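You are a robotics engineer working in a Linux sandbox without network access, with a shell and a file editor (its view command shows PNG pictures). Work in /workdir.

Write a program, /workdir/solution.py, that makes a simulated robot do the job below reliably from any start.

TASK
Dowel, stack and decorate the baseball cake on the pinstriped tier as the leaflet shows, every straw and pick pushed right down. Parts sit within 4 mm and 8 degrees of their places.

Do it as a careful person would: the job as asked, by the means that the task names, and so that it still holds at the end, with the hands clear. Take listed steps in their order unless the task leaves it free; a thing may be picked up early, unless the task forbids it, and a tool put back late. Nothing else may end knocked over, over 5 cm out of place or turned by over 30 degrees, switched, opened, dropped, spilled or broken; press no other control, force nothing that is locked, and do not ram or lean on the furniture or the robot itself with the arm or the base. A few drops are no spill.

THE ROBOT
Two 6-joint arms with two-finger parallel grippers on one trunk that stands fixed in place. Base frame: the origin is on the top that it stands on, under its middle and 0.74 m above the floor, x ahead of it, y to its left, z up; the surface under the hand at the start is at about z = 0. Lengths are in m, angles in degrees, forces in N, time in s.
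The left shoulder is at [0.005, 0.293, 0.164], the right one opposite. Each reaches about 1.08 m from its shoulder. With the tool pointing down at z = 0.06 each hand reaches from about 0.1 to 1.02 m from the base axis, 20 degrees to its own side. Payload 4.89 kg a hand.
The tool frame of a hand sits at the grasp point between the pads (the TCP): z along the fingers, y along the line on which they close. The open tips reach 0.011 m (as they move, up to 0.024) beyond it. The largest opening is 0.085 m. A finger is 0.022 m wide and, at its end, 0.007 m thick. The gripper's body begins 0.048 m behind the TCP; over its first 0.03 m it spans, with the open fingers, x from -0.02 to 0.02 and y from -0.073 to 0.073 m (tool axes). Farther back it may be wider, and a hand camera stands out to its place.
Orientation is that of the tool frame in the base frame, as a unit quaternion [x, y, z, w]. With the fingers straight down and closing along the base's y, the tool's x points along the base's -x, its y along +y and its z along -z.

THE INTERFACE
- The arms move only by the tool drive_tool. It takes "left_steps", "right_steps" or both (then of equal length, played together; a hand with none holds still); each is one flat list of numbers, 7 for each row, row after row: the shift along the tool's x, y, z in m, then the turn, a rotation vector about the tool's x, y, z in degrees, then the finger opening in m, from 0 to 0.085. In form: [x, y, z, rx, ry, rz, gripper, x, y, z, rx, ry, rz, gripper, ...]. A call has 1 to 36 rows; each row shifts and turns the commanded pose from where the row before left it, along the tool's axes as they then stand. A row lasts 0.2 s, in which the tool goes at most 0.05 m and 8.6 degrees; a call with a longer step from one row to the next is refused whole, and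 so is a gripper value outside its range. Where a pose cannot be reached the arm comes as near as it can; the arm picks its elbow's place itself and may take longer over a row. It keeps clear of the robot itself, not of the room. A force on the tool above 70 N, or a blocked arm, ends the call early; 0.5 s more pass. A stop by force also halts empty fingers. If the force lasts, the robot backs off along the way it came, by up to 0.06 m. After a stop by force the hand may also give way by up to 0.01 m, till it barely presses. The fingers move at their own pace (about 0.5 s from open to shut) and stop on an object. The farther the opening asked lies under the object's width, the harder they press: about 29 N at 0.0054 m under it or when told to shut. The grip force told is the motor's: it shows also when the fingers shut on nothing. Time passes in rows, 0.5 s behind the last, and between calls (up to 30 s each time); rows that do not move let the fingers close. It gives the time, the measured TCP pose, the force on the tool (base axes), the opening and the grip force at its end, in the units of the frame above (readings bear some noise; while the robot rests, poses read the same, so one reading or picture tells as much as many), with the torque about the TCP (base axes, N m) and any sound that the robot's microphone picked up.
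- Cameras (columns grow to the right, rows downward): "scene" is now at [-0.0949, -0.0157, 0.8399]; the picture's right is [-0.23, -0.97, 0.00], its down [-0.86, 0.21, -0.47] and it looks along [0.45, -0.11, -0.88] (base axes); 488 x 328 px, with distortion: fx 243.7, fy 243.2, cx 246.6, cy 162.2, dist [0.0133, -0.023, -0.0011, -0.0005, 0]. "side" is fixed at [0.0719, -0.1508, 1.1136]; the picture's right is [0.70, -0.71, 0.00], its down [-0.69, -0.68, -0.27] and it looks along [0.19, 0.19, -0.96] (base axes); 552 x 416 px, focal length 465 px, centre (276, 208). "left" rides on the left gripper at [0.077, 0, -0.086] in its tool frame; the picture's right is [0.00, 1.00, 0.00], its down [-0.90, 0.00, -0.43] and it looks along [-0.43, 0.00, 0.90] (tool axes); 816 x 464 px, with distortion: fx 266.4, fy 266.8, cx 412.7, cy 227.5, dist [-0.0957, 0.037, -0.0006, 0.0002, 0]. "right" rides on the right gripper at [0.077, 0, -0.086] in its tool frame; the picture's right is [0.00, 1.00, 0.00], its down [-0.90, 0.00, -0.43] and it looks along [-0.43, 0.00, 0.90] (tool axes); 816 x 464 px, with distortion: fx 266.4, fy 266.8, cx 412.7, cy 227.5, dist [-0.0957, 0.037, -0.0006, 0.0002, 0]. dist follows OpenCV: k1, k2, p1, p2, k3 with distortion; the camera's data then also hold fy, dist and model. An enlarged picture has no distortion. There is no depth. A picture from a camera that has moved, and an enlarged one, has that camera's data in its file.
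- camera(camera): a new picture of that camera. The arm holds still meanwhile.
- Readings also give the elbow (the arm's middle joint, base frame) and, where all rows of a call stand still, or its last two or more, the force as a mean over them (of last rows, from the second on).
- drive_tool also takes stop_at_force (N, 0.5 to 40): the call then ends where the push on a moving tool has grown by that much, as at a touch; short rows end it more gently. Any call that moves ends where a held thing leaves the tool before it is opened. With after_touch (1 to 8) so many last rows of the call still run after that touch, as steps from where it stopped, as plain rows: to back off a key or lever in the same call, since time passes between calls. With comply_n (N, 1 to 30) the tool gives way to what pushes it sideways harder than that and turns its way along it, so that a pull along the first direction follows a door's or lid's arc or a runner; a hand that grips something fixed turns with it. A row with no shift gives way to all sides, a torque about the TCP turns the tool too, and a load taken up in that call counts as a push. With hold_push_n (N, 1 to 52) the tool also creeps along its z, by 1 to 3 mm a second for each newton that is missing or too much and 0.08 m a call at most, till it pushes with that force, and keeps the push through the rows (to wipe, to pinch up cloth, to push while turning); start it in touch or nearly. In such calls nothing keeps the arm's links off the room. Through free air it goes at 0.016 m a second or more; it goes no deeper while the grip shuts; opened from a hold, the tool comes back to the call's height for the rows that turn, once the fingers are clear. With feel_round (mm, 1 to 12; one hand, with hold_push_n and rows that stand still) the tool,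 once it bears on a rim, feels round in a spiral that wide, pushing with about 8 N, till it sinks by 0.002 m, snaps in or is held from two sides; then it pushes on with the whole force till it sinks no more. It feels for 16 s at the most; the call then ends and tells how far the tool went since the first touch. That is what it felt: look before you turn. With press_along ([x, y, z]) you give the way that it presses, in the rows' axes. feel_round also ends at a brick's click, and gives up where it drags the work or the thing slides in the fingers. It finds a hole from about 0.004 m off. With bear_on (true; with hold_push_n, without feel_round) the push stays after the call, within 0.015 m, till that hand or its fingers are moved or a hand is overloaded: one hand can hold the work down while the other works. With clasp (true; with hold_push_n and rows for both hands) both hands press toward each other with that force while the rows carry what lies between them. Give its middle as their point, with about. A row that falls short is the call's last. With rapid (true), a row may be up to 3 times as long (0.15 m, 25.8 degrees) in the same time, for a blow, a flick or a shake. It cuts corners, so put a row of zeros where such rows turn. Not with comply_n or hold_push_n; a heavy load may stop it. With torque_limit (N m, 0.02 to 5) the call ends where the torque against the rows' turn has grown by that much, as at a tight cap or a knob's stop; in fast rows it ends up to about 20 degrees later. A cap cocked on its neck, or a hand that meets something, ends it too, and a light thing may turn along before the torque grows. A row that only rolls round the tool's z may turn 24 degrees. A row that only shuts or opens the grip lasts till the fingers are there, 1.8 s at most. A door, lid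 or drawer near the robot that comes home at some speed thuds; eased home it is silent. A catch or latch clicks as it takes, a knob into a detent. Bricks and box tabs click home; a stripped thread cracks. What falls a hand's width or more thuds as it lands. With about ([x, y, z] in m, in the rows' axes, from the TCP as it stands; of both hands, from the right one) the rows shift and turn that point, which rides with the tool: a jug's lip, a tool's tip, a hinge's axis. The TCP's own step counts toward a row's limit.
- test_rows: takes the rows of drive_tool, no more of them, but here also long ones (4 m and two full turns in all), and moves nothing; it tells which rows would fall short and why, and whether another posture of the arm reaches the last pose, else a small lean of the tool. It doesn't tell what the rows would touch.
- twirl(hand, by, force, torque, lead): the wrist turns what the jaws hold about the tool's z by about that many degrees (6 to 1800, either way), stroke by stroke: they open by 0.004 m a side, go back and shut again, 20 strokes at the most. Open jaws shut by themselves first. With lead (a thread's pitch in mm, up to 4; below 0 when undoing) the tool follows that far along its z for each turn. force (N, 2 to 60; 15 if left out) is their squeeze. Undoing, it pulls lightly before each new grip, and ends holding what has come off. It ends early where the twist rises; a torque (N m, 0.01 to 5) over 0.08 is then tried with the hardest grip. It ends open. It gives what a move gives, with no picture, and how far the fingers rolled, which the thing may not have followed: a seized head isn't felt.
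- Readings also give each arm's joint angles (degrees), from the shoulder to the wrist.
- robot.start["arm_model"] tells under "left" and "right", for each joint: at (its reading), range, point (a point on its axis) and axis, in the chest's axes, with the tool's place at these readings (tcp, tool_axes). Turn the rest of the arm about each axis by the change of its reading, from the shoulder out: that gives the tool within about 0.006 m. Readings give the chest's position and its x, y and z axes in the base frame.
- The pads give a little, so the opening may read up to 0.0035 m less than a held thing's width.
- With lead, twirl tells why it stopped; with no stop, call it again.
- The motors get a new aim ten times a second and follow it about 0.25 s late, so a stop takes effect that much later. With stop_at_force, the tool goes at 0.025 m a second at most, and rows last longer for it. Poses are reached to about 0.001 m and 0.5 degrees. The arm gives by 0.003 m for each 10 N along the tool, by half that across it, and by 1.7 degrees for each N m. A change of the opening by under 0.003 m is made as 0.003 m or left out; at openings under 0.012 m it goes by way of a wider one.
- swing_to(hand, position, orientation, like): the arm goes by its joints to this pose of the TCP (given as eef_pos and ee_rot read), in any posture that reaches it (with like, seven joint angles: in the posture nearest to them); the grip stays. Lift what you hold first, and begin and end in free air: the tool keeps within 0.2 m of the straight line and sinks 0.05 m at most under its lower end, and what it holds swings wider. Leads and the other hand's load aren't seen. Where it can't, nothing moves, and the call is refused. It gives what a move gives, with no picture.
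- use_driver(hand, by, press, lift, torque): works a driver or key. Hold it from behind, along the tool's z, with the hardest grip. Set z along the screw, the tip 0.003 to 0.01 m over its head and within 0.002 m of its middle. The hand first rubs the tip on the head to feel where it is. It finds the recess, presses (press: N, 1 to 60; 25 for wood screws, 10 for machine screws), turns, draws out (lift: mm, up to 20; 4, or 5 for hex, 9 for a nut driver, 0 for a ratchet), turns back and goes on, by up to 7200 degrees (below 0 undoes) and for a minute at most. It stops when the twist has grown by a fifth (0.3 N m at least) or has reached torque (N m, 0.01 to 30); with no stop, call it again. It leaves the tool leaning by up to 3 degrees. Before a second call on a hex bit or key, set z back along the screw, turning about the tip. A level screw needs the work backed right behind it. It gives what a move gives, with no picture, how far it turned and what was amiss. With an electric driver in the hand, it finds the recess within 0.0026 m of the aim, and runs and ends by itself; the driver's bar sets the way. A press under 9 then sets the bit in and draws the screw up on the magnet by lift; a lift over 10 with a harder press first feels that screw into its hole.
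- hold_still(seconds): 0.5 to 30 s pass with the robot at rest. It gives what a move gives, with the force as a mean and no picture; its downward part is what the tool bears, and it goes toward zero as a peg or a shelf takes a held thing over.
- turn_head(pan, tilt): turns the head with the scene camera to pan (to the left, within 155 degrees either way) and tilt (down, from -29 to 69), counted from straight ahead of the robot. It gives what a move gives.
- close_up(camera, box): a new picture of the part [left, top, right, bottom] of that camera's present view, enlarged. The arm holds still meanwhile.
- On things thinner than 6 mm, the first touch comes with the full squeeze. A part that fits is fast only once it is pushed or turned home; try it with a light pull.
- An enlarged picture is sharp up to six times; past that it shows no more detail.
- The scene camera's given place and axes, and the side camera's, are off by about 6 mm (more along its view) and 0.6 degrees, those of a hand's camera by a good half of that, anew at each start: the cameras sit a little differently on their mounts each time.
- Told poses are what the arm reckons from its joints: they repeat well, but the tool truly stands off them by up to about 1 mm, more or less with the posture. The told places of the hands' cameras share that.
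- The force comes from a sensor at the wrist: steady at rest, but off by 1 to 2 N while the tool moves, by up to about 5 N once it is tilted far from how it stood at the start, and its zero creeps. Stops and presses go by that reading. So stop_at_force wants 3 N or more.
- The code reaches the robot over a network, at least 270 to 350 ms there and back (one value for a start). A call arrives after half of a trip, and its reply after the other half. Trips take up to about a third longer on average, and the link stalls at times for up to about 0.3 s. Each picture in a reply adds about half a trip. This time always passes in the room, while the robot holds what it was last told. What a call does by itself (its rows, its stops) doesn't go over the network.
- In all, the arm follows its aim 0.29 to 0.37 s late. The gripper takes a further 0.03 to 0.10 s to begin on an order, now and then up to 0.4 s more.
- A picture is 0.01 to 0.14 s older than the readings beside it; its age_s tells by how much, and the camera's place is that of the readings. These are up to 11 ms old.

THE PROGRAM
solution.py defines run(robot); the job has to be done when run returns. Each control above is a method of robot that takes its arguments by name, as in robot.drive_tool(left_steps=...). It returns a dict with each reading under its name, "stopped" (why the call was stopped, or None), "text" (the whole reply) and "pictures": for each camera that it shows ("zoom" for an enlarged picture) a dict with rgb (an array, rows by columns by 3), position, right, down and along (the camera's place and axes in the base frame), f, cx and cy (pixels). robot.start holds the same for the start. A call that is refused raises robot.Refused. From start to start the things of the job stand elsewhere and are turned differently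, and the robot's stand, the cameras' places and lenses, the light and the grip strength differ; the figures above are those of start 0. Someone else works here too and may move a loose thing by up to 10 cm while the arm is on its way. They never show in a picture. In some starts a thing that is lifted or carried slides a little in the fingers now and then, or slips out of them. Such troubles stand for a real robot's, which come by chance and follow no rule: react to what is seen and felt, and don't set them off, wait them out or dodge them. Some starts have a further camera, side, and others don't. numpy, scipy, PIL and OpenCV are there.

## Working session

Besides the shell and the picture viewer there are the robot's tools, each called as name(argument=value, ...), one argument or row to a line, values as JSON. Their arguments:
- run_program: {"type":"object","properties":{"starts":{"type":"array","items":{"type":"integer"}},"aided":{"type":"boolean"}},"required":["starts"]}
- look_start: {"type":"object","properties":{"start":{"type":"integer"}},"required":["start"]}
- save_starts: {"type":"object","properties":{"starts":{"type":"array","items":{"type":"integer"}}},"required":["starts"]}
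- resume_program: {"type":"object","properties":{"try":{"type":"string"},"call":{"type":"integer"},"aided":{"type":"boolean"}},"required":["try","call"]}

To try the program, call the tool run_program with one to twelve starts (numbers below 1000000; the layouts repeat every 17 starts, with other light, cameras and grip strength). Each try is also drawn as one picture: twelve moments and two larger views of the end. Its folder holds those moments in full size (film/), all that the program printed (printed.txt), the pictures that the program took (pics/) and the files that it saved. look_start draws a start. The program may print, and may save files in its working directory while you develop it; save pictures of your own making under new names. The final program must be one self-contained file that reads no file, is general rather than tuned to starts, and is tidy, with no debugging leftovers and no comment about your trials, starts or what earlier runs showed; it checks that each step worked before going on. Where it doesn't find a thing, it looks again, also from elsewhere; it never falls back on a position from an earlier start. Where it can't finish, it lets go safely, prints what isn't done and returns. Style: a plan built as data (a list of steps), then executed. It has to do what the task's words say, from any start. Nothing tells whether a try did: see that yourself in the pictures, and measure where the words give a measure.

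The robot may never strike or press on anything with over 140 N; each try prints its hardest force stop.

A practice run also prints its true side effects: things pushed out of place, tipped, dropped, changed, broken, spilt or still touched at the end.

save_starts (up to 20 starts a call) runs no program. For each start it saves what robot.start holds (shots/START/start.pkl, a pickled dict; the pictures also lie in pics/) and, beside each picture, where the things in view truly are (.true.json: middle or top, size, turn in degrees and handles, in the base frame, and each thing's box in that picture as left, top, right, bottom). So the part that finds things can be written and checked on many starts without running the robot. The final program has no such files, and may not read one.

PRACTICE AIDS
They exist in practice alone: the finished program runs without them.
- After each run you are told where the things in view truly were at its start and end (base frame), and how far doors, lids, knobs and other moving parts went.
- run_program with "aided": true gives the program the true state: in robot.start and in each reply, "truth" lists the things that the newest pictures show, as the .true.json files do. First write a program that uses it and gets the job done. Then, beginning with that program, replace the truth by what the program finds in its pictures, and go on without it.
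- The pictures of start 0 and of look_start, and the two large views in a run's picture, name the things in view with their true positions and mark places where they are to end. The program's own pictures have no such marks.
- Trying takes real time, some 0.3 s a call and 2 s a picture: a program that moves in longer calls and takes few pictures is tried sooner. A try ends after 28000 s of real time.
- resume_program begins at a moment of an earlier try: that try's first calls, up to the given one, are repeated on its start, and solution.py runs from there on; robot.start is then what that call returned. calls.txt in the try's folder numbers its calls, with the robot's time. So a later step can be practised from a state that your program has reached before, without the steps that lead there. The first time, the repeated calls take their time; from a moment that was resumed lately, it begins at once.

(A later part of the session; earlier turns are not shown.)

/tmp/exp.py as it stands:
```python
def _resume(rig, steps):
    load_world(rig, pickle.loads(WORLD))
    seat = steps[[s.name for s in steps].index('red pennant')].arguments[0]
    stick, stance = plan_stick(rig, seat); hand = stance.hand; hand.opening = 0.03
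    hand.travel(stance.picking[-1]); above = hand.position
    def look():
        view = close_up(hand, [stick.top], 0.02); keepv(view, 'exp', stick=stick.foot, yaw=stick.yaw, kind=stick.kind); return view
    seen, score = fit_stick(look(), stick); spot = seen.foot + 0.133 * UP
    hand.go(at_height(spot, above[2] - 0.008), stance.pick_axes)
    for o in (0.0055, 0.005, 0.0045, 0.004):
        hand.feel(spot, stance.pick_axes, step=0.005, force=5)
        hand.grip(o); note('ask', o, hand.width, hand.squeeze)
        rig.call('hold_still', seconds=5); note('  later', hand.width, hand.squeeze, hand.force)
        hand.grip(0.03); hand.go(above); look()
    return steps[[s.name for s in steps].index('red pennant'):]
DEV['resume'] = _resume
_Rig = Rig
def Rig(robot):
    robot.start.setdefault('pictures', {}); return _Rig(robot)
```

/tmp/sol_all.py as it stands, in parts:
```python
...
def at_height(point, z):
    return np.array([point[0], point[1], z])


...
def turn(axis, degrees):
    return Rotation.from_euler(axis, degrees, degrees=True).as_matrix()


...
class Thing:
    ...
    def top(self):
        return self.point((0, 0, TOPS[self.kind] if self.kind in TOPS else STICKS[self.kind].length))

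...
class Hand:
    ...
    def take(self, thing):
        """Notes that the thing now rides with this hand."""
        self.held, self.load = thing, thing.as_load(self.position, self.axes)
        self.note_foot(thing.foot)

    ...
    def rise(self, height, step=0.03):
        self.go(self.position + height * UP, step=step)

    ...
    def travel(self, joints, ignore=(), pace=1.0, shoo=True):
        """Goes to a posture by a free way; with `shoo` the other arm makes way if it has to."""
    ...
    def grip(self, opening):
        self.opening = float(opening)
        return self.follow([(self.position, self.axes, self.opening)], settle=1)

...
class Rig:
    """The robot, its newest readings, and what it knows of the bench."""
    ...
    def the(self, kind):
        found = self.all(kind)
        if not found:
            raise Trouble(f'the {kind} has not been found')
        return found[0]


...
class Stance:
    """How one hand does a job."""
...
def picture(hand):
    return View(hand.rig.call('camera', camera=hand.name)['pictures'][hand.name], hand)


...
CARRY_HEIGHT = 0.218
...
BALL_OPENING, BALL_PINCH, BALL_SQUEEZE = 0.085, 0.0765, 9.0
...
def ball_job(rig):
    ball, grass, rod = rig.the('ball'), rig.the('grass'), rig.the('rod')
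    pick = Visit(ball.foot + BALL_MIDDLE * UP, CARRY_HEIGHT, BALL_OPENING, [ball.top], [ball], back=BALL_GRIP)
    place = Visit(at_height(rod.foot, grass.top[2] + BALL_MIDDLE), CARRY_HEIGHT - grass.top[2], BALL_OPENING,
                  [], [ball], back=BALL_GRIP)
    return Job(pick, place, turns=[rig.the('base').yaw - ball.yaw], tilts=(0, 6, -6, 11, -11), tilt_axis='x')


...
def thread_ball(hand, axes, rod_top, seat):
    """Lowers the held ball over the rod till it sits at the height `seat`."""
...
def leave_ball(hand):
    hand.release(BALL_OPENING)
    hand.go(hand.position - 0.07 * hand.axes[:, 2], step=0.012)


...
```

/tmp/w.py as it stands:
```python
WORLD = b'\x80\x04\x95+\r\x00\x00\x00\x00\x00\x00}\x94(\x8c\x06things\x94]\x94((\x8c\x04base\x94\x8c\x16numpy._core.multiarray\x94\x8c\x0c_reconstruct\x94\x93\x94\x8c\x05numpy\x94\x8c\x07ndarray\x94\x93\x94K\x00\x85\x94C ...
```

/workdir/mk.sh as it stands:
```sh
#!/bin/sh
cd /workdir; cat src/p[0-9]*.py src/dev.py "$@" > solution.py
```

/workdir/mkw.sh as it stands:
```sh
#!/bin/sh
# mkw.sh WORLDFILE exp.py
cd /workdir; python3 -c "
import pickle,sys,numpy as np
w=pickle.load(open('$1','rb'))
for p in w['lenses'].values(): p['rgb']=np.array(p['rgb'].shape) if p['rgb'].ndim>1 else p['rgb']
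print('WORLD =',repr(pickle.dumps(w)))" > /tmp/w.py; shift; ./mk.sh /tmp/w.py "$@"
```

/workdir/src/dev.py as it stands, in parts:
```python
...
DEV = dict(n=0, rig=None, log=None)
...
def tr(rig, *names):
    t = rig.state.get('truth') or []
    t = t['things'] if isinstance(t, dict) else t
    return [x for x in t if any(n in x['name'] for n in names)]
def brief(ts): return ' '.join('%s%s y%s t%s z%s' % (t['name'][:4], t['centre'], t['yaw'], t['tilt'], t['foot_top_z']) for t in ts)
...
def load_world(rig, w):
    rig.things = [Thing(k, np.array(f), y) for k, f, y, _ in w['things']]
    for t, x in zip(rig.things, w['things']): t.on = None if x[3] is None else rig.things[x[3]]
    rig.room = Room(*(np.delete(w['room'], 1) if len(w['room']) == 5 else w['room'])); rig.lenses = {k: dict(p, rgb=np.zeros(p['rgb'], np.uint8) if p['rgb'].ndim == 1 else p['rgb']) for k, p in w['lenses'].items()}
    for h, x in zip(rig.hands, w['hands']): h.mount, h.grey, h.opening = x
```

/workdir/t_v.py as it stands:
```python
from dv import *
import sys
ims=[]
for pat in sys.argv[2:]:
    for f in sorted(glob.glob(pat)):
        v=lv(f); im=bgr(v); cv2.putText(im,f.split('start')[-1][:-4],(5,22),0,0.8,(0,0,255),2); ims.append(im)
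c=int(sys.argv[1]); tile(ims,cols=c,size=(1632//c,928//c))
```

View /workdir/v/a.png

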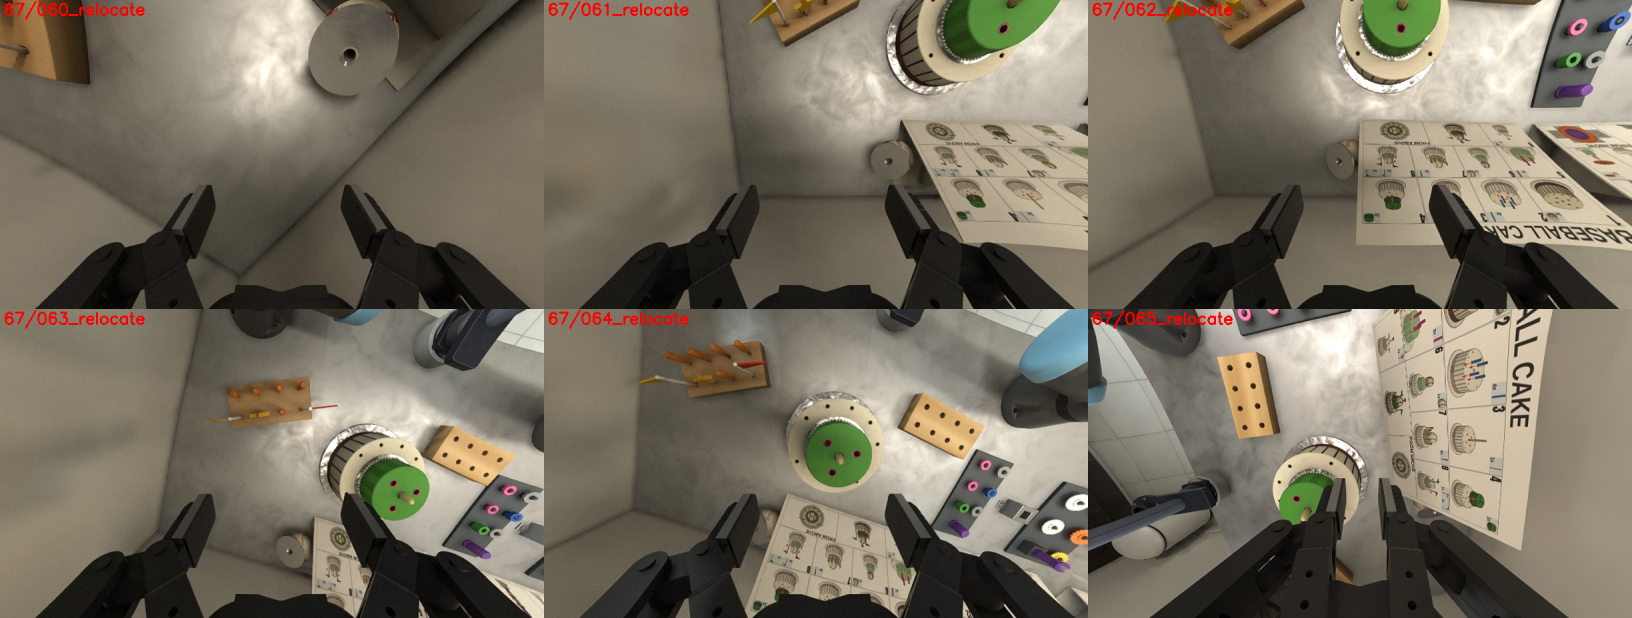

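```bash
cd /workdir; python3 t_v.py 2 runs/053_start58/060_relocate.pkl runs/053_start58/063_relocate.pkl runs/053_start58/056_pre_ball.pkl $(ls runs/041_start36/*examine_ball* | tail -3 | head -1); grep -H " pinch" runs/03[0-9]*/log.txt | cut -c1-120 | head -40; cat t_dent.py | head -20; ls runs | tail -60 | tr '\n' ' '
```

```text
runs/030_start0/log.txt: 511 pinch [ 0.7  3.5 64.2] 0.0789 6.9
runs/030_start0/log.txt: 512 pinch [ 0.6  3.8 65.1] 0.0771 14.8
runs/030_start0/log.txt: 555 pinch [-0.6  5.1 60.9] 0.0801 14.0
runs/030_start0/log.txt: 597 pinch [-0.4  5.5 61.3] 0.0795 10.5
runs/030_start0/log.txt: 639 pinch [-1.5  4.5 60.7] 0.0795 13.7
runs/030_start0/log.txt: 682 pinch [-0.9  5.1 60.9] 0.0795 13.8
runs/030_start0/log.txt: 725 pinch [-0.9  5.1 59.7] 0.0795 14.0
runs/038_start37/log.txt: 562 pinch [ -0.2  -0.1 -26.1] 0.0801 14.8
runs/038_start38/log.txt: 650 pinch [ -0.9   0.3 -25.8] 0.0799 17.0
runs/038_start40/log.txt: 552 pinch [ -0.1   0.2 -27. ] 0.0802 14.8
runs/038_start41/log.txt: 567 pinch [ -0.4   0.  -26.5] 0.0812 16.5
runs/038_start43/log.txt: 590 pinch [ -0.1  -0.2 -24. ] 0.0812 14.5
runs/038_start44/log.txt: 592 pinch [ -0.8   0.4 -26. ] 0.0809 16.5
runs/038_start45/log.txt: 591 pinch [ -0.2   0.  -23.1] 0.0799 17.5
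runs/038_start56/log.txt: 613 pinch [ -0.5  -0.4 -26.9] 0.0804 13.5
from dv import *
from scipy.optimize import least_squares
def outline(v):
    g=v.tones[...,S.GREEN]; m=(g>0.3).astype(np.uint8); m=cv2.morphologyEx(m,cv2.MORPH_CLOSE,np.ones((5,5),np.uint8))
    c=max(cv2.findContours(m,cv2.RETR_EXTERNAL,cv2.CHAIN_APPROX_NONE)[0],key=cv2.contourArea)[:,0].astype(float); return c
def holes(v,t):
    return S.sight_holes(v,t,S.holes_of('grass')+[(np.zeros(3),S.ROD_HOLE)],0.008)
import sys
for f in sys.argv[1:]:
    v=lv(f); tt=v.extra['truth']; tt=tt['things'] if isinstance(tt,dict) else tt; x=[x for x in tt if x['name']=='grass tier'][0]
    t=S.Thing('grass',np.array(x['centre'])-0.031*S.UP,x['yaw']-90); seen=holes(v,t)
    if len(seen)<4: print(f,len(seen)); continue
    L=np.array([a for a,b in seen])@[1,1j,0]; P=np.array([b for a,b in seen])@[1,1j,0]; k=np.vdot(L,P-P.mean())/np.vdot(L,L)
    h=v.origin[2]-t.top[2]; z=v.origin[2]-h/abs(k)
    A=np.linalg.lstsq(np.c_[L.real,L.imag],np.c_[(P-P.mean()).real,(P-P.mean()).imag],rcond=None)[0]
    Q=v.on_level(outline(v),z-0.002)[:,:2]; c=v.on_level(v.project([P.mean().real,P.mean().imag,t.top[2]]),z)[:2]; d=Q-c; a=np.degrees(np.arctan2(d[:,1],d[:,0])); r=np.hypot(*d.T)
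    print(f[5:],'true top %.4f seen top %.4f'%(t.top[2],z),'sv',np.linalg.svd(A)[1].round(3),'cam off',(v.origin[:2]-c).round(3),'r',' '.join('%.1f'%(1000*np.median(r[abs(S.wrap(a-b))<6])) for b in range(0,360,30)))
040_start41 040_start42 040_start43 040_start44 040_start46 040_start47 040_start48 040_start49 040_start50 040_start51 040_start52 041_start36 041_start42 041_start43 041_start44 041_start47 041_start49 041_start50 041_start51 041_start52 041_start53 041_start54 041_start55 042_start42 042_start43 042_start50 042_start52 043_start42 043_start50 043_start52 044_start42 045_start42 046_start52 047_start42 048_start52 049_start42 049_start50 049_start52 050_start36 050_start43 050_start44 050_start47 050_start49 050_start50 050_start51 050_start52 051_start42 052_start42 053_start44 053_start50 053_start52 053_start53 053_start55 053_start57 053_start58 053_start59 053_start62 053_start63 053_start65 053_start67 
```

View /workdir/v/a.png

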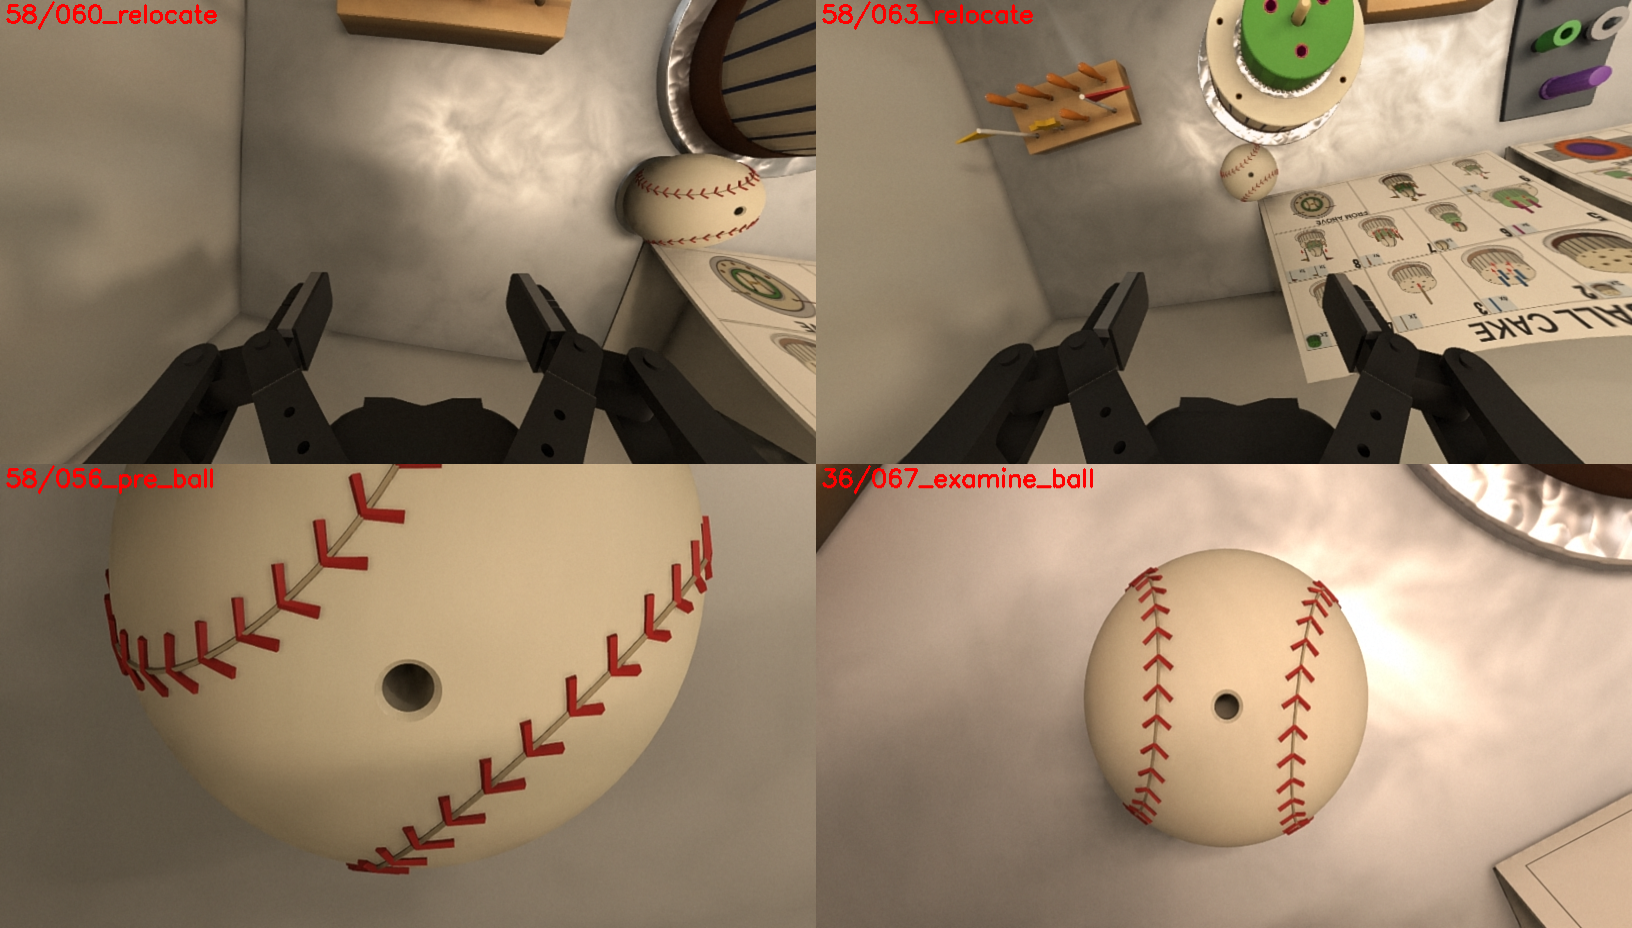

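```bash
cd /workdir; cat > e24.py <<'E'
PINCH = 0.068
def run(robot):
    robot.start.setdefault('pictures', {})
    rig = Rig(robot); DEV['rig'] = rig; load_world(rig, pickle.loads(WORLD))
    hand, ball, base, rod, grass = rig.right, rig.the('ball'), rig.the('base'), rig.the('rod'), rig.the('grass')
    hand.opening = BALL_OPENING
    axes = hand.axes
    ball.foot = at_height(hand.position + 0.026 * axes[:, 2], 0)
    stance = Stance(ball_job(rig), hand, 0, axes, turn('z', base.yaw - ball.yaw) @ axes)
    call = rig.call
    def logged(control, **k):
        r = call(control, **k); print('%.1f' % r['time_s'], control, hand.position, hand.width, hand.squeeze, hand.force, (r.get('stopped') or '')[:80], brief(tr(rig, 'baseball'))); return r
    rig.call = logged
    try:
        hand.grip(PINCH); hand.take(ball)
        picture(hand)
        hand.rise(0.03, step=0.004)
        hand.rise(CARRY_HEIGHT - 0.03, step=0.012)
        hand.travel(stance.placing[-1], pace=0.4)
        picture(hand)
        thread_ball(hand, stance.place_axes, rod.top + [0.002, 0.0002, 0], grass.top[2])
        leave_ball(hand)
        picture(hand)
    except Trouble as t:
        print('TROUBLE', t); picture(hand)
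E
./mkw.sh runs/053_start58/w_short_straw_3.world e24.py; python3 -c "import solution"
```

```text
(no output)
```

resume_program(
  try="053_start58",
  call=232,
  aided=true,
)

```text
start 58: the program crashed; ended at 593 s after 2 calls; force stops 0; side effects: tier ball is still touched; picture: runs/054_start58/film.png
truly, at the start (base frame, m): pinstriped tier middle [0.352, -0.223, 0.054], turned -90.0 degrees; grass tier middle [0.442, 0.009, 0.031], turned -87.0 degrees; baseball tier middle [0.517, -0.555, 0.039], turned -144.0 degrees; long dowel straw middle [0.238, -0.054, 0.067], turned 86.0 degrees; long dowel straw middle [0.291, 0.034, 0.067], turned 86.0 degrees; long dowel straw middle [0.288, -0.011, 0.067], turned 86.0 degrees; long dowel straw middle [0.284, -0.057, 0.067], turned 86.0 degrees; short dowel straw middle [0.249, 0.084, 0.049], turned 86.0 degrees; short dowel straw middle [0.245, 0.038, 0.049], turned 86.0 degrees; short dowel straw middle [0.242, -0.008, 0.049], turned 86.0 degrees; centre rod middle [0.295, 0.08, 0.099], turned 86.0 degrees; bat candle middle [0.331, -0.486, 0.063], turned 95.0 degrees; bat candle middle [0.335, -0.532, 0.063], turned 95.0 degrees; bat candle middle [0.339, -0.578, 0.063], turned 95.0 degrees; bat candle middle [0.343, -0.624, 0.063], turned 95.0 degrees; bat candle middle [0.381, -0.528, 0.063], turned 95.0 degrees
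truly, at the end (base frame, m): pinstriped tier middle [0.352, -0.223, 0.054], turned -90.0 degrees; grass tier middle [0.352, -0.222, 0.138], turned -91.0 degrees; baseball tier middle [0.516, -0.557, 0.039], turned -144.0 degrees; long dowel straw middle [0.383, -0.254, 0.059], turned 45.0 degrees; long dowel straw middle [0.321, -0.193, 0.059], turned 79.0 degrees; long dowel straw middle [0.321, -0.254, 0.059], turned 44.0 degrees; long dowel straw middle [0.382, -0.193, 0.059], turned 66.0 degrees; short dowel straw middle [0.383, -0.223, 0.14], turned 123.0 degrees; short dowel straw middle [0.336, -0.195, 0.14], turned 100.0 degrees; short dowel straw middle [0.336, -0.249, 0.14], turned 83.0 degrees; centre rod middle [0.351, -0.223, 0.106], turned 66.0 degrees; bat candle middle [0.331, -0.486, 0.063], turned 95.0 degrees; bat candle middle [0.335, -0.532, 0.063], turned 95.0 degrees; bat candle middle [0.339, -0.578, 0.063], turned 95.0 degrees; bat candle middle [0.343, -0.624, 0.063], turned 95.0 degrees; bat candle middle [0.381, -0.528, 0.063], turned 95.0 degrees
592.3 drive_tool [ 0.5193 -0.5551  0.0599] 0.076 22.2 [-0.4  0.7  5.1]  base[0.516, -0.556, 0.039] y-144.0 t0 z[0.0, 0.078]
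Traceback (most recent call last):
  File "solution.py", line 2561, in run
    picture(hand)
    ~~~~~~~^^^^^^
  File "solution.py", line 877, in picture
    return View(hand.rig.call('camera', camera=hand.name)['pictures'][hand.name], hand)
                ~~~~~~~~~~~~~^^^^^^^^^^^^^^^^^^^^^^^^^^^^
  File "solution.py", line 2557, in logged
    r = call(control, **k); print('%.1f' % r['time_s'], control, hand.position, hand.width, hand.squeeze, hand.force, (r.get('stopped') or '')[:80], brief(tr(rig, 'baseball'))); return r
                                           ~^^^^^^^^^^
KeyError: 'time_s'
```

```bash
cd /workdir; sed -i "s/r\['time_s'\]/rig.state['time_s']/" e24.py; ./mkw.sh runs/053_start58/w_short_straw_3.world e24.py
```

```text
(no output)
```

resume_program(
  try="053_start58",
  call=232,
  aided=true,
)

```text
start 58: the program ran to its end; ended at 761 s after 55 calls; force stops 0; side effects: tier ball is still touched; picture: runs/055_start58/film.png
truly, at the start (base frame, m): pinstriped tier middle [0.352, -0.223, 0.054], turned -90.0 degrees; grass tier middle [0.442, 0.009, 0.031], turned -87.0 degrees; baseball tier middle [0.517, -0.555, 0.039], turned -144.0 degrees; long dowel straw middle [0.238, -0.054, 0.067], turned 86.0 degrees; long dowel straw middle [0.291, 0.034, 0.067], turned 86.0 degrees; long dowel straw middle [0.288, -0.011, 0.067], turned 86.0 degrees; long dowel straw middle [0.284, -0.057, 0.067], turned 86.0 degrees; short dowel straw middle [0.249, 0.084, 0.049], turned 86.0 degrees; short dowel straw middle [0.245, 0.038, 0.049], turned 86.0 degrees; short dowel straw middle [0.242, -0.008, 0.049], turned 86.0 degrees; centre rod middle [0.295, 0.08, 0.099], turned 86.0 degrees; bat candle middle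 [0.331, -0.486, 0.063], turned 95.0 degrees; bat candle middle [0.335, -0.532, 0.063], turned 95.0 degrees; bat candle middle [0.339, -0.578, 0.063], turned 95.0 degrees; bat candle middle [0.343, -0.624, 0.063], turned 95.0 degrees; bat candle middle [0.381, -0.528, 0.063], turned 95.0 degrees
truly, at the end (base frame, m): pinstriped tier middle [0.352, -0.223, 0.054], turned -90.0 degrees; grass tier middle [0.352, -0.224, 0.138], turned -90.0 degrees; baseball tier middle [0.359, -0.228, 0.251], turned -91.0 degrees; short dowel straw middle [0.383, -0.224, 0.14], turned 124.0 degrees; short dowel straw middle [0.336, -0.251, 0.14], turned 84.0 degrees; centre rod middle [0.352, -0.223, 0.106], turned 71.0 degrees; bat candle middle [0.331, -0.486, 0.063], turned 95.0 degrees; bat candle middle [0.335, -0.532, 0.063], turned 95.0 degrees; bat candle middle [0.339, -0.578, 0.063], turned 95.0 degrees; bat candle middle [0.343, -0.624, 0.063], turned 95.0 degrees; bat candle middle [0.381, -0.528, 0.063], turned 95.0 degrees; pennant middle [0.375, -0.454, 0.072], turned 95.0 degrees; pennant middle [0.392, -0.648, 0.072], turned -85.0 degrees; star topper middle [0.385, -0.574, 0.061], turned -85.0 degrees; dowel holder middle [0.266, 0.013, 0.02], turned -94.0 degrees; cake leaflet middle [0.632, -0.07, 0.133], turned -90.0 degrees
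 -2.8]  base[0.348, -0.223, 0.252] y-91.0 t2 z[0.21, 0.294]
719.7 drive_tool [ 0.346  -0.2237  0.2664] 0.0724 17.8 [ 0.1 -0.1 -2.6]  base[0.346, -0.227, 0.245] y-91.0 t2 z[0.203, 0.287]
723.1 drive_tool [ 0.3461 -0.2237  0.2591] 0.0724 18.3 [ 0.3  0.1 -2.3] stopped in row 13 (right hand): the force on the tool changed by as much as was  base[0.346, -0.227, 0.238] y-91.0 t2 z[0.196, 0.28]
725.7 drive_tool [ 0.346  -0.2238  0.2726] 0.0724 18.0 [ 0.2  0.2 -3.1]  base[0.346, -0.227, 0.251] y-91.0 t2 z[0.21, 0.293]
728.1 drive_tool [ 0.3485 -0.2282  0.2668] 0.0724 17.6 [ 0.   0.5 -2.7]  base[0.349, -0.232, 0.245] y-91.0 t2 z[0.204, 0.287]
731.9 drive_tool [ 0.3487 -0.2284  0.2593] 0.0724 18.1 [ 0.5  0.1 -2.4] stopped in row 14 (right hand): the force on the tool changed by as much as was  base[0.349, -0.232, 0.238] y-91.0 t2 z[0.196, 0.279]
734.7 drive_tool [ 0.3486 -0.2281  0.2725] 0.0724 17.7 [ 0.7  0.3 -3.2]  base[0.349, -0.232, 0.251] y-91.0 t2 z[0.209, 0.293]
737.1 drive_tool [ 0.353  -0.2291  0.2676] 0.0724 17.6 [ 0.3  0.1 -2.7]  base[0.353, -0.232, 0.246] y-91.0 t2 z[0.205, 0.288]
740.8 drive_tool [ 0.3528 -0.229   0.2594] 0.0724 18.2 [ 0.2 -0.3 -2.4] stopped in row 14 (right hand): the force on the tool changed by as much as was  base[0.353, -0.232, 0.238] y-91.0 t2 z[0.196, 0.28]
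743.4 drive_tool [ 0.3524 -0.2296  0.2726] 0.0724 17.8 [ 0.3  0.1 -2.8]  base[0.353, -0.233, 0.251] y-91.0 t2 z[0.21, 0.293]
745.8 drive_tool [ 0.3567 -0.2279  0.2668] 0.0724 17.5 [ 0.   0.  -2.6]  base[0.357, -0.231, 0.245] y-91.0 t2 z[0.204, 0.287]
749.5 drive_tool [ 0.3567 -0.2279  0.2596] 0.0724 17.8 [ 0.2  0.2 -2.6] stopped in row 14 (right hand): the force on the tool changed by as much as was  base[0.357, -0.231, 0.238] y-91.0 t2 z[0.197, 0.28]
752.1 drive_tool [ 0.3566 -0.2279  0.2723] 0.0724 18.1 [ 0.5 -0.1 -2.9]  base[0.357, -0.231, 0.251] y-90.0 t2 z[0.21, 0.292]
754.5 drive_tool [ 0.3597 -0.2238  0.2671] 0.0724 17.5 [ 0.1 -0.2 -2.5]  base[0.36, -0.227, 0.246] y-91.0 t2 z[0.204, 0.287]
758.1 drive_tool [ 0.3596 -0.2238  0.2597] 0.0724 18.1 [ 0.4 -0.1 -1.9] stopped in row 13 (right hand): the force on the tool changed by as much as was  base[0.36, -0.227, 0.238] y-91.0 t2 z[0.197, 0.28]
760.7 drive_tool [ 0.3592 -0.2244  0.2729] 0.0724 17.7 [ 0.4  0.2 -3.2]  base[0.359, -0.228, 0.251] y-91.0 t2 z[0.21, 0.293]
TROUBLE the ball does not find the rod
760.7 camera [ 0.3592 -0.2244  0.2729] 0.0724 17.7 [ 0.4  0.2 -3.2]  base[0.359, -0.228, 0.251] y-91.0 t2 z[0.21, 0.293]
```

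```bash
cd /workdir; head -22 runs/055_start58/printed.txt | cut -c1-230; ls runs/055_start58/pics
```

```text
592.3 drive_tool [ 0.5193 -0.5551  0.0599] 0.076 21.0 [-0.4  1.4  5. ]  base[0.516, -0.556, 0.039] y-144.0 t0 z[0.0, 0.078]
592.3 camera [ 0.5193 -0.5551  0.0599] 0.076 21.0 [-0.4  1.4  5. ]  base[0.516, -0.557, 0.039] y-144.0 t0 z[0.0, 0.078]
596.4 drive_tool [ 0.5188 -0.5552  0.088 ] 0.0724 18.0 [ 0.5 -0.3 -3.1]  base[0.516, -0.557, 0.067] y-144.0 t0 z[0.027, 0.106]
601.4 drive_tool [ 0.5184 -0.5565  0.2757] 0.0724 18.2 [ 0.5  0.1 -2.8]  base[0.515, -0.559, 0.255] y-144.0 t0 z[0.215, 0.294]
607.6 drive_tool [ 0.352  -0.2225  0.2752] 0.0724 17.8 [ 0.1 -0.2 -2.3]  base[0.352, -0.226, 0.254] y-91.0 t0 z[0.215, 0.293]
607.6 camera [ 0.352  -0.2225  0.2752] 0.0724 17.8 [ 0.1 -0.2 -2.3]  base[0.352, -0.226, 0.254] y-91.0 t0 z[0.215, 0.294]
610.6 drive_tool [ 0.353  -0.2231  0.2666] 0.0724 18.0 [ 0.2  0.1 -2.3]  base[0.353, -0.227, 0.246] y-91.0 t1 z[0.206, 0.285]
616.0 drive_tool [ 0.3532 -0.2226  0.2524] 0.0724 18.5 [ 0.   0.5 -1.7] stopped in row 22 (right hand): the force on the tool changed by as much as was  base[0.353, -0.226, 0.231] y-91.0 t0 z[0.192, 0.271]
619.0 drive_tool [ 0.3531 -0.2233  0.2726] 0.0724 18.0 [ 0.1  0.1 -2.7]  base[0.353, -0.227, 0.251] y-91.0 t0 z[0.212, 0.291]
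621.4 drive_tool [ 0.3554 -0.2231  0.2675] 0.0724 17.9 [ 0.2  0.2 -2.2]  base[0.355, -0.227, 0.246] y-90.0 t0 z[0.207, 0.286]
626.5 drive_tool [ 0.3557 -0.2231  0.2533] 0.0724 18.4 [-0.3  0.2 -2.1] stopped in row 21 (right hand): the force on the tool changed by as much as was  base[0.356, -0.227, 0.232] y-91.0 t0 z[0.192, 0.272]
629.3 drive_tool [ 0.3561 -0.2233  0.2729] 0.0724 17.9 [ 0.5  0.1 -2.6]  base[0.356, -0.227, 0.252] y-91.0 t1 z[0.212, 0.291]
631.7 drive_tool [ 0.3543 -0.2194  0.2665] 0.0724 17.6 [ 0.4 -0.2 -2.4]  base[0.354, -0.223, 0.246] y-91.0 t0 z[0.206, 0.285]
636.9 drive_tool [ 0.3546 -0.2198  0.2524] 0.0724 17.8 [ 0.3  0.  -2.2] stopped in row 22 (right hand): the force on the tool changed by as much as was  base[0.355, -0.223, 0.231] y-91.0 t0 z[0.192, 0.271]
639.9 drive_tool [ 0.3544 -0.2197  0.2727] 0.0724 17.6 [ 0.3  0.  -2.7]  base[0.355, -0.223, 0.252] y-91.0 t0 z[0.212, 0.291]
642.4 drive_tool [ 0.3516 -0.2192  0.2673] 0.0724 18.1 [ 0.7 -0.2 -2.5]  base[0.351, -0.223, 0.246] y-91.0 t0 z[0.207, 0.285]
648.0 drive_tool [ 0.3516 -0.22    0.252 ] 0.0724 17.7 [ 1.1 -0.5 -1.9] stopped in row 24 (right hand): the force on the tool changed by as much as was  base[0.352, -0.224, 0.231] y-91.0 t1 z[0.191, 0.271]
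651.0 drive_tool [ 0.3511 -0.2195  0.2729] 0.0724 18.4 [ 0.4  0.1 -2.8]  base[0.351, -0.223, 0.251] y-91.0 t0 z[0.212, 0.291]
653.4 drive_tool [ 0.3494 -0.2233  0.2674] 0.0724 17.8 [ 0.4  0.3 -2.6]  base[0.349, -0.227, 0.246] y-91.0 t0 z[0.207, 0.286]
658.7 drive_tool [ 0.3495 -0.2228  0.2531] 0.0724 17.5 [ 0.5 -0.1 -2.1] stopped in row 22 (right hand): the force on the tool changed by as much as was  base[0.35, -0.226, 0.232] y-91.0 t2 z[0.19, 0.273]
661.5 drive_tool [ 0.3488 -0.2231  0.2728] 0.0724 18.1 [ 0.2  0.2 -2.9]  base[0.349, -0.227, 0.251] y-91.0 t2 z[0.21, 0.293]
663.9 drive_tool [ 0.3508 -0.2262  0.2669] 0.0724 17.6 [ 0.6 -0.2 -2.6]  base[0.351, -0.23, 0.246] y-91.0 t2 z[0.204, 0.287]
278_right.json
278_right.png
282_right.json
282_right.png
335_right.json
335_right.png
```

```bash
cd /workdir; sed -i "s/^PINCH = .*/PINCH = 0.0765/; /thread_ball/d; /leave_ball/d" e24.py; ./mkw.sh runs/053_start58/w_short_straw_3.world e24.py
```

```text
(no output)
```

resume_program(
  try="053_start58",
  call=232,
  aided=true,
)

```text
start 58: the program ran to its end; ended at 610 s after 7 calls; force stops 0; side effects: tier ball is still touched; picture: runs/056_start58/film.png
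truly, at the start (base frame, m): pinstriped tier middle [0.352, -0.223, 0.054], turned -90.0 degrees; grass tier middle [0.442, 0.009, 0.031], turned -87.0 degrees; baseball tier middle [0.517, -0.555, 0.039], turned -144.0 degrees; long dowel straw middle [0.238, -0.054, 0.067], turned 86.0 degrees; long dowel straw middle [0.291, 0.034, 0.067], turned 86.0 degrees; long dowel straw middle [0.288, -0.011, 0.067], turned 86.0 degrees; long dowel straw middle [0.284, -0.057, 0.067], turned 86.0 degrees; short dowel straw middle [0.249, 0.084, 0.049], turned 86.0 degrees; short dowel straw middle [0.245, 0.038, 0.049], turned 86.0 degrees; short dowel straw middle [0.242, -0.008, 0.049], turned 86.0 degrees; centre rod middle [0.295, 0.08, 0.099], turned 86.0 degrees; bat candle middle [0.331, -0.486, 0.063], turned 95.0 degrees; bat candle middle [0.335, -0.532, 0.063], turned 95.0 degrees; bat candle middle [0.339, -0.578, 0.063], turned 95.0 degrees; bat candle middle [0.343, -0.624, 0.063], turned 95.0 degrees; bat candle middle [0.381, -0.528, 0.063], turned 95.0 degrees
truly, at the end (base frame, m): pinstriped tier middle [0.352, -0.223, 0.054], turned -90.0 degrees; grass tier middle [0.352, -0.222, 0.138], turned -91.0 degrees; baseball tier middle [0.352, -0.225, 0.253], turned -91.0 degrees; short dowel straw middle [0.383, -0.223, 0.14], turned 123.0 degrees; centre rod middle [0.351, -0.223, 0.106], turned 66.0 degrees; bat candle middle [0.331, -0.486, 0.063], turned 95.0 degrees; bat candle middle [0.335, -0.532, 0.063], turned 95.0 degrees; bat candle middle [0.339, -0.578, 0.063], turned 95.0 degrees; bat candle middle [0.343, -0.624, 0.063], turned 95.0 degrees; bat candle middle [0.381, -0.528, 0.063], turned 95.0 degrees; pennant middle [0.375,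 -0.454, 0.072], turned 95.0 degrees; pennant middle [0.392, -0.648, 0.072], turned -85.0 degrees; star topper middle [0.385, -0.574, 0.061], turned -85.0 degrees; dowel holder middle [0.266, 0.013, 0.02], turned -94.0 degrees; cake leaflet middle [0.632, -0.07, 0.133], turned -90.0 degrees; topper holder middle [0.36, -0.553, 0.02], turned -85.0 degrees
592.9 drive_tool [ 0.5188 -0.555   0.0586] 0.0804 17.3 [ 1.2 -1.2  2.8]  base[0.516, -0.556, 0.039] y-144.0 t0 z[0.0, 0.078]
592.9 camera [ 0.5188 -0.555   0.0586] 0.0804 17.3 [ 1.2 -1.2  2.8]  base[0.516, -0.556, 0.039] y-144.0 t0 z[0.0, 0.078]
597.0 drive_tool [ 0.5192 -0.5548  0.0878] 0.08 16.5 [ 0.4 -0.4 -3.1]  base[0.517, -0.556, 0.068] y-144.0 t0 z[0.029, 0.107]
602.1 drive_tool [ 0.5184 -0.5552  0.2763] 0.08 15.5 [ 0.2 -0.1 -2.5]  base[0.516, -0.556, 0.256] y-144.0 t0 z[0.217, 0.296]
608.3 drive_tool [ 0.3531 -0.2226  0.273 ] 0.08 16.1 [ 0.6 -0.1 -2.4]  base[0.352, -0.225, 0.253] y-91.0 t0 z[0.214, 0.293]
608.3 camera [ 0.3531 -0.2226  0.273 ] 0.08 16.1 [ 0.6 -0.1 -2.4]  base[0.352, -0.225, 0.253] y-91.0 t0 z[0.214, 0.293]
608.3 camera [ 0.3531 -0.2226  0.273 ] 0.08 16.1 [ 0.6 -0.1 -2.4]  base[0.352, -0.225, 0.253] y-91.0 t0 z[0.214, 0.293]
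```

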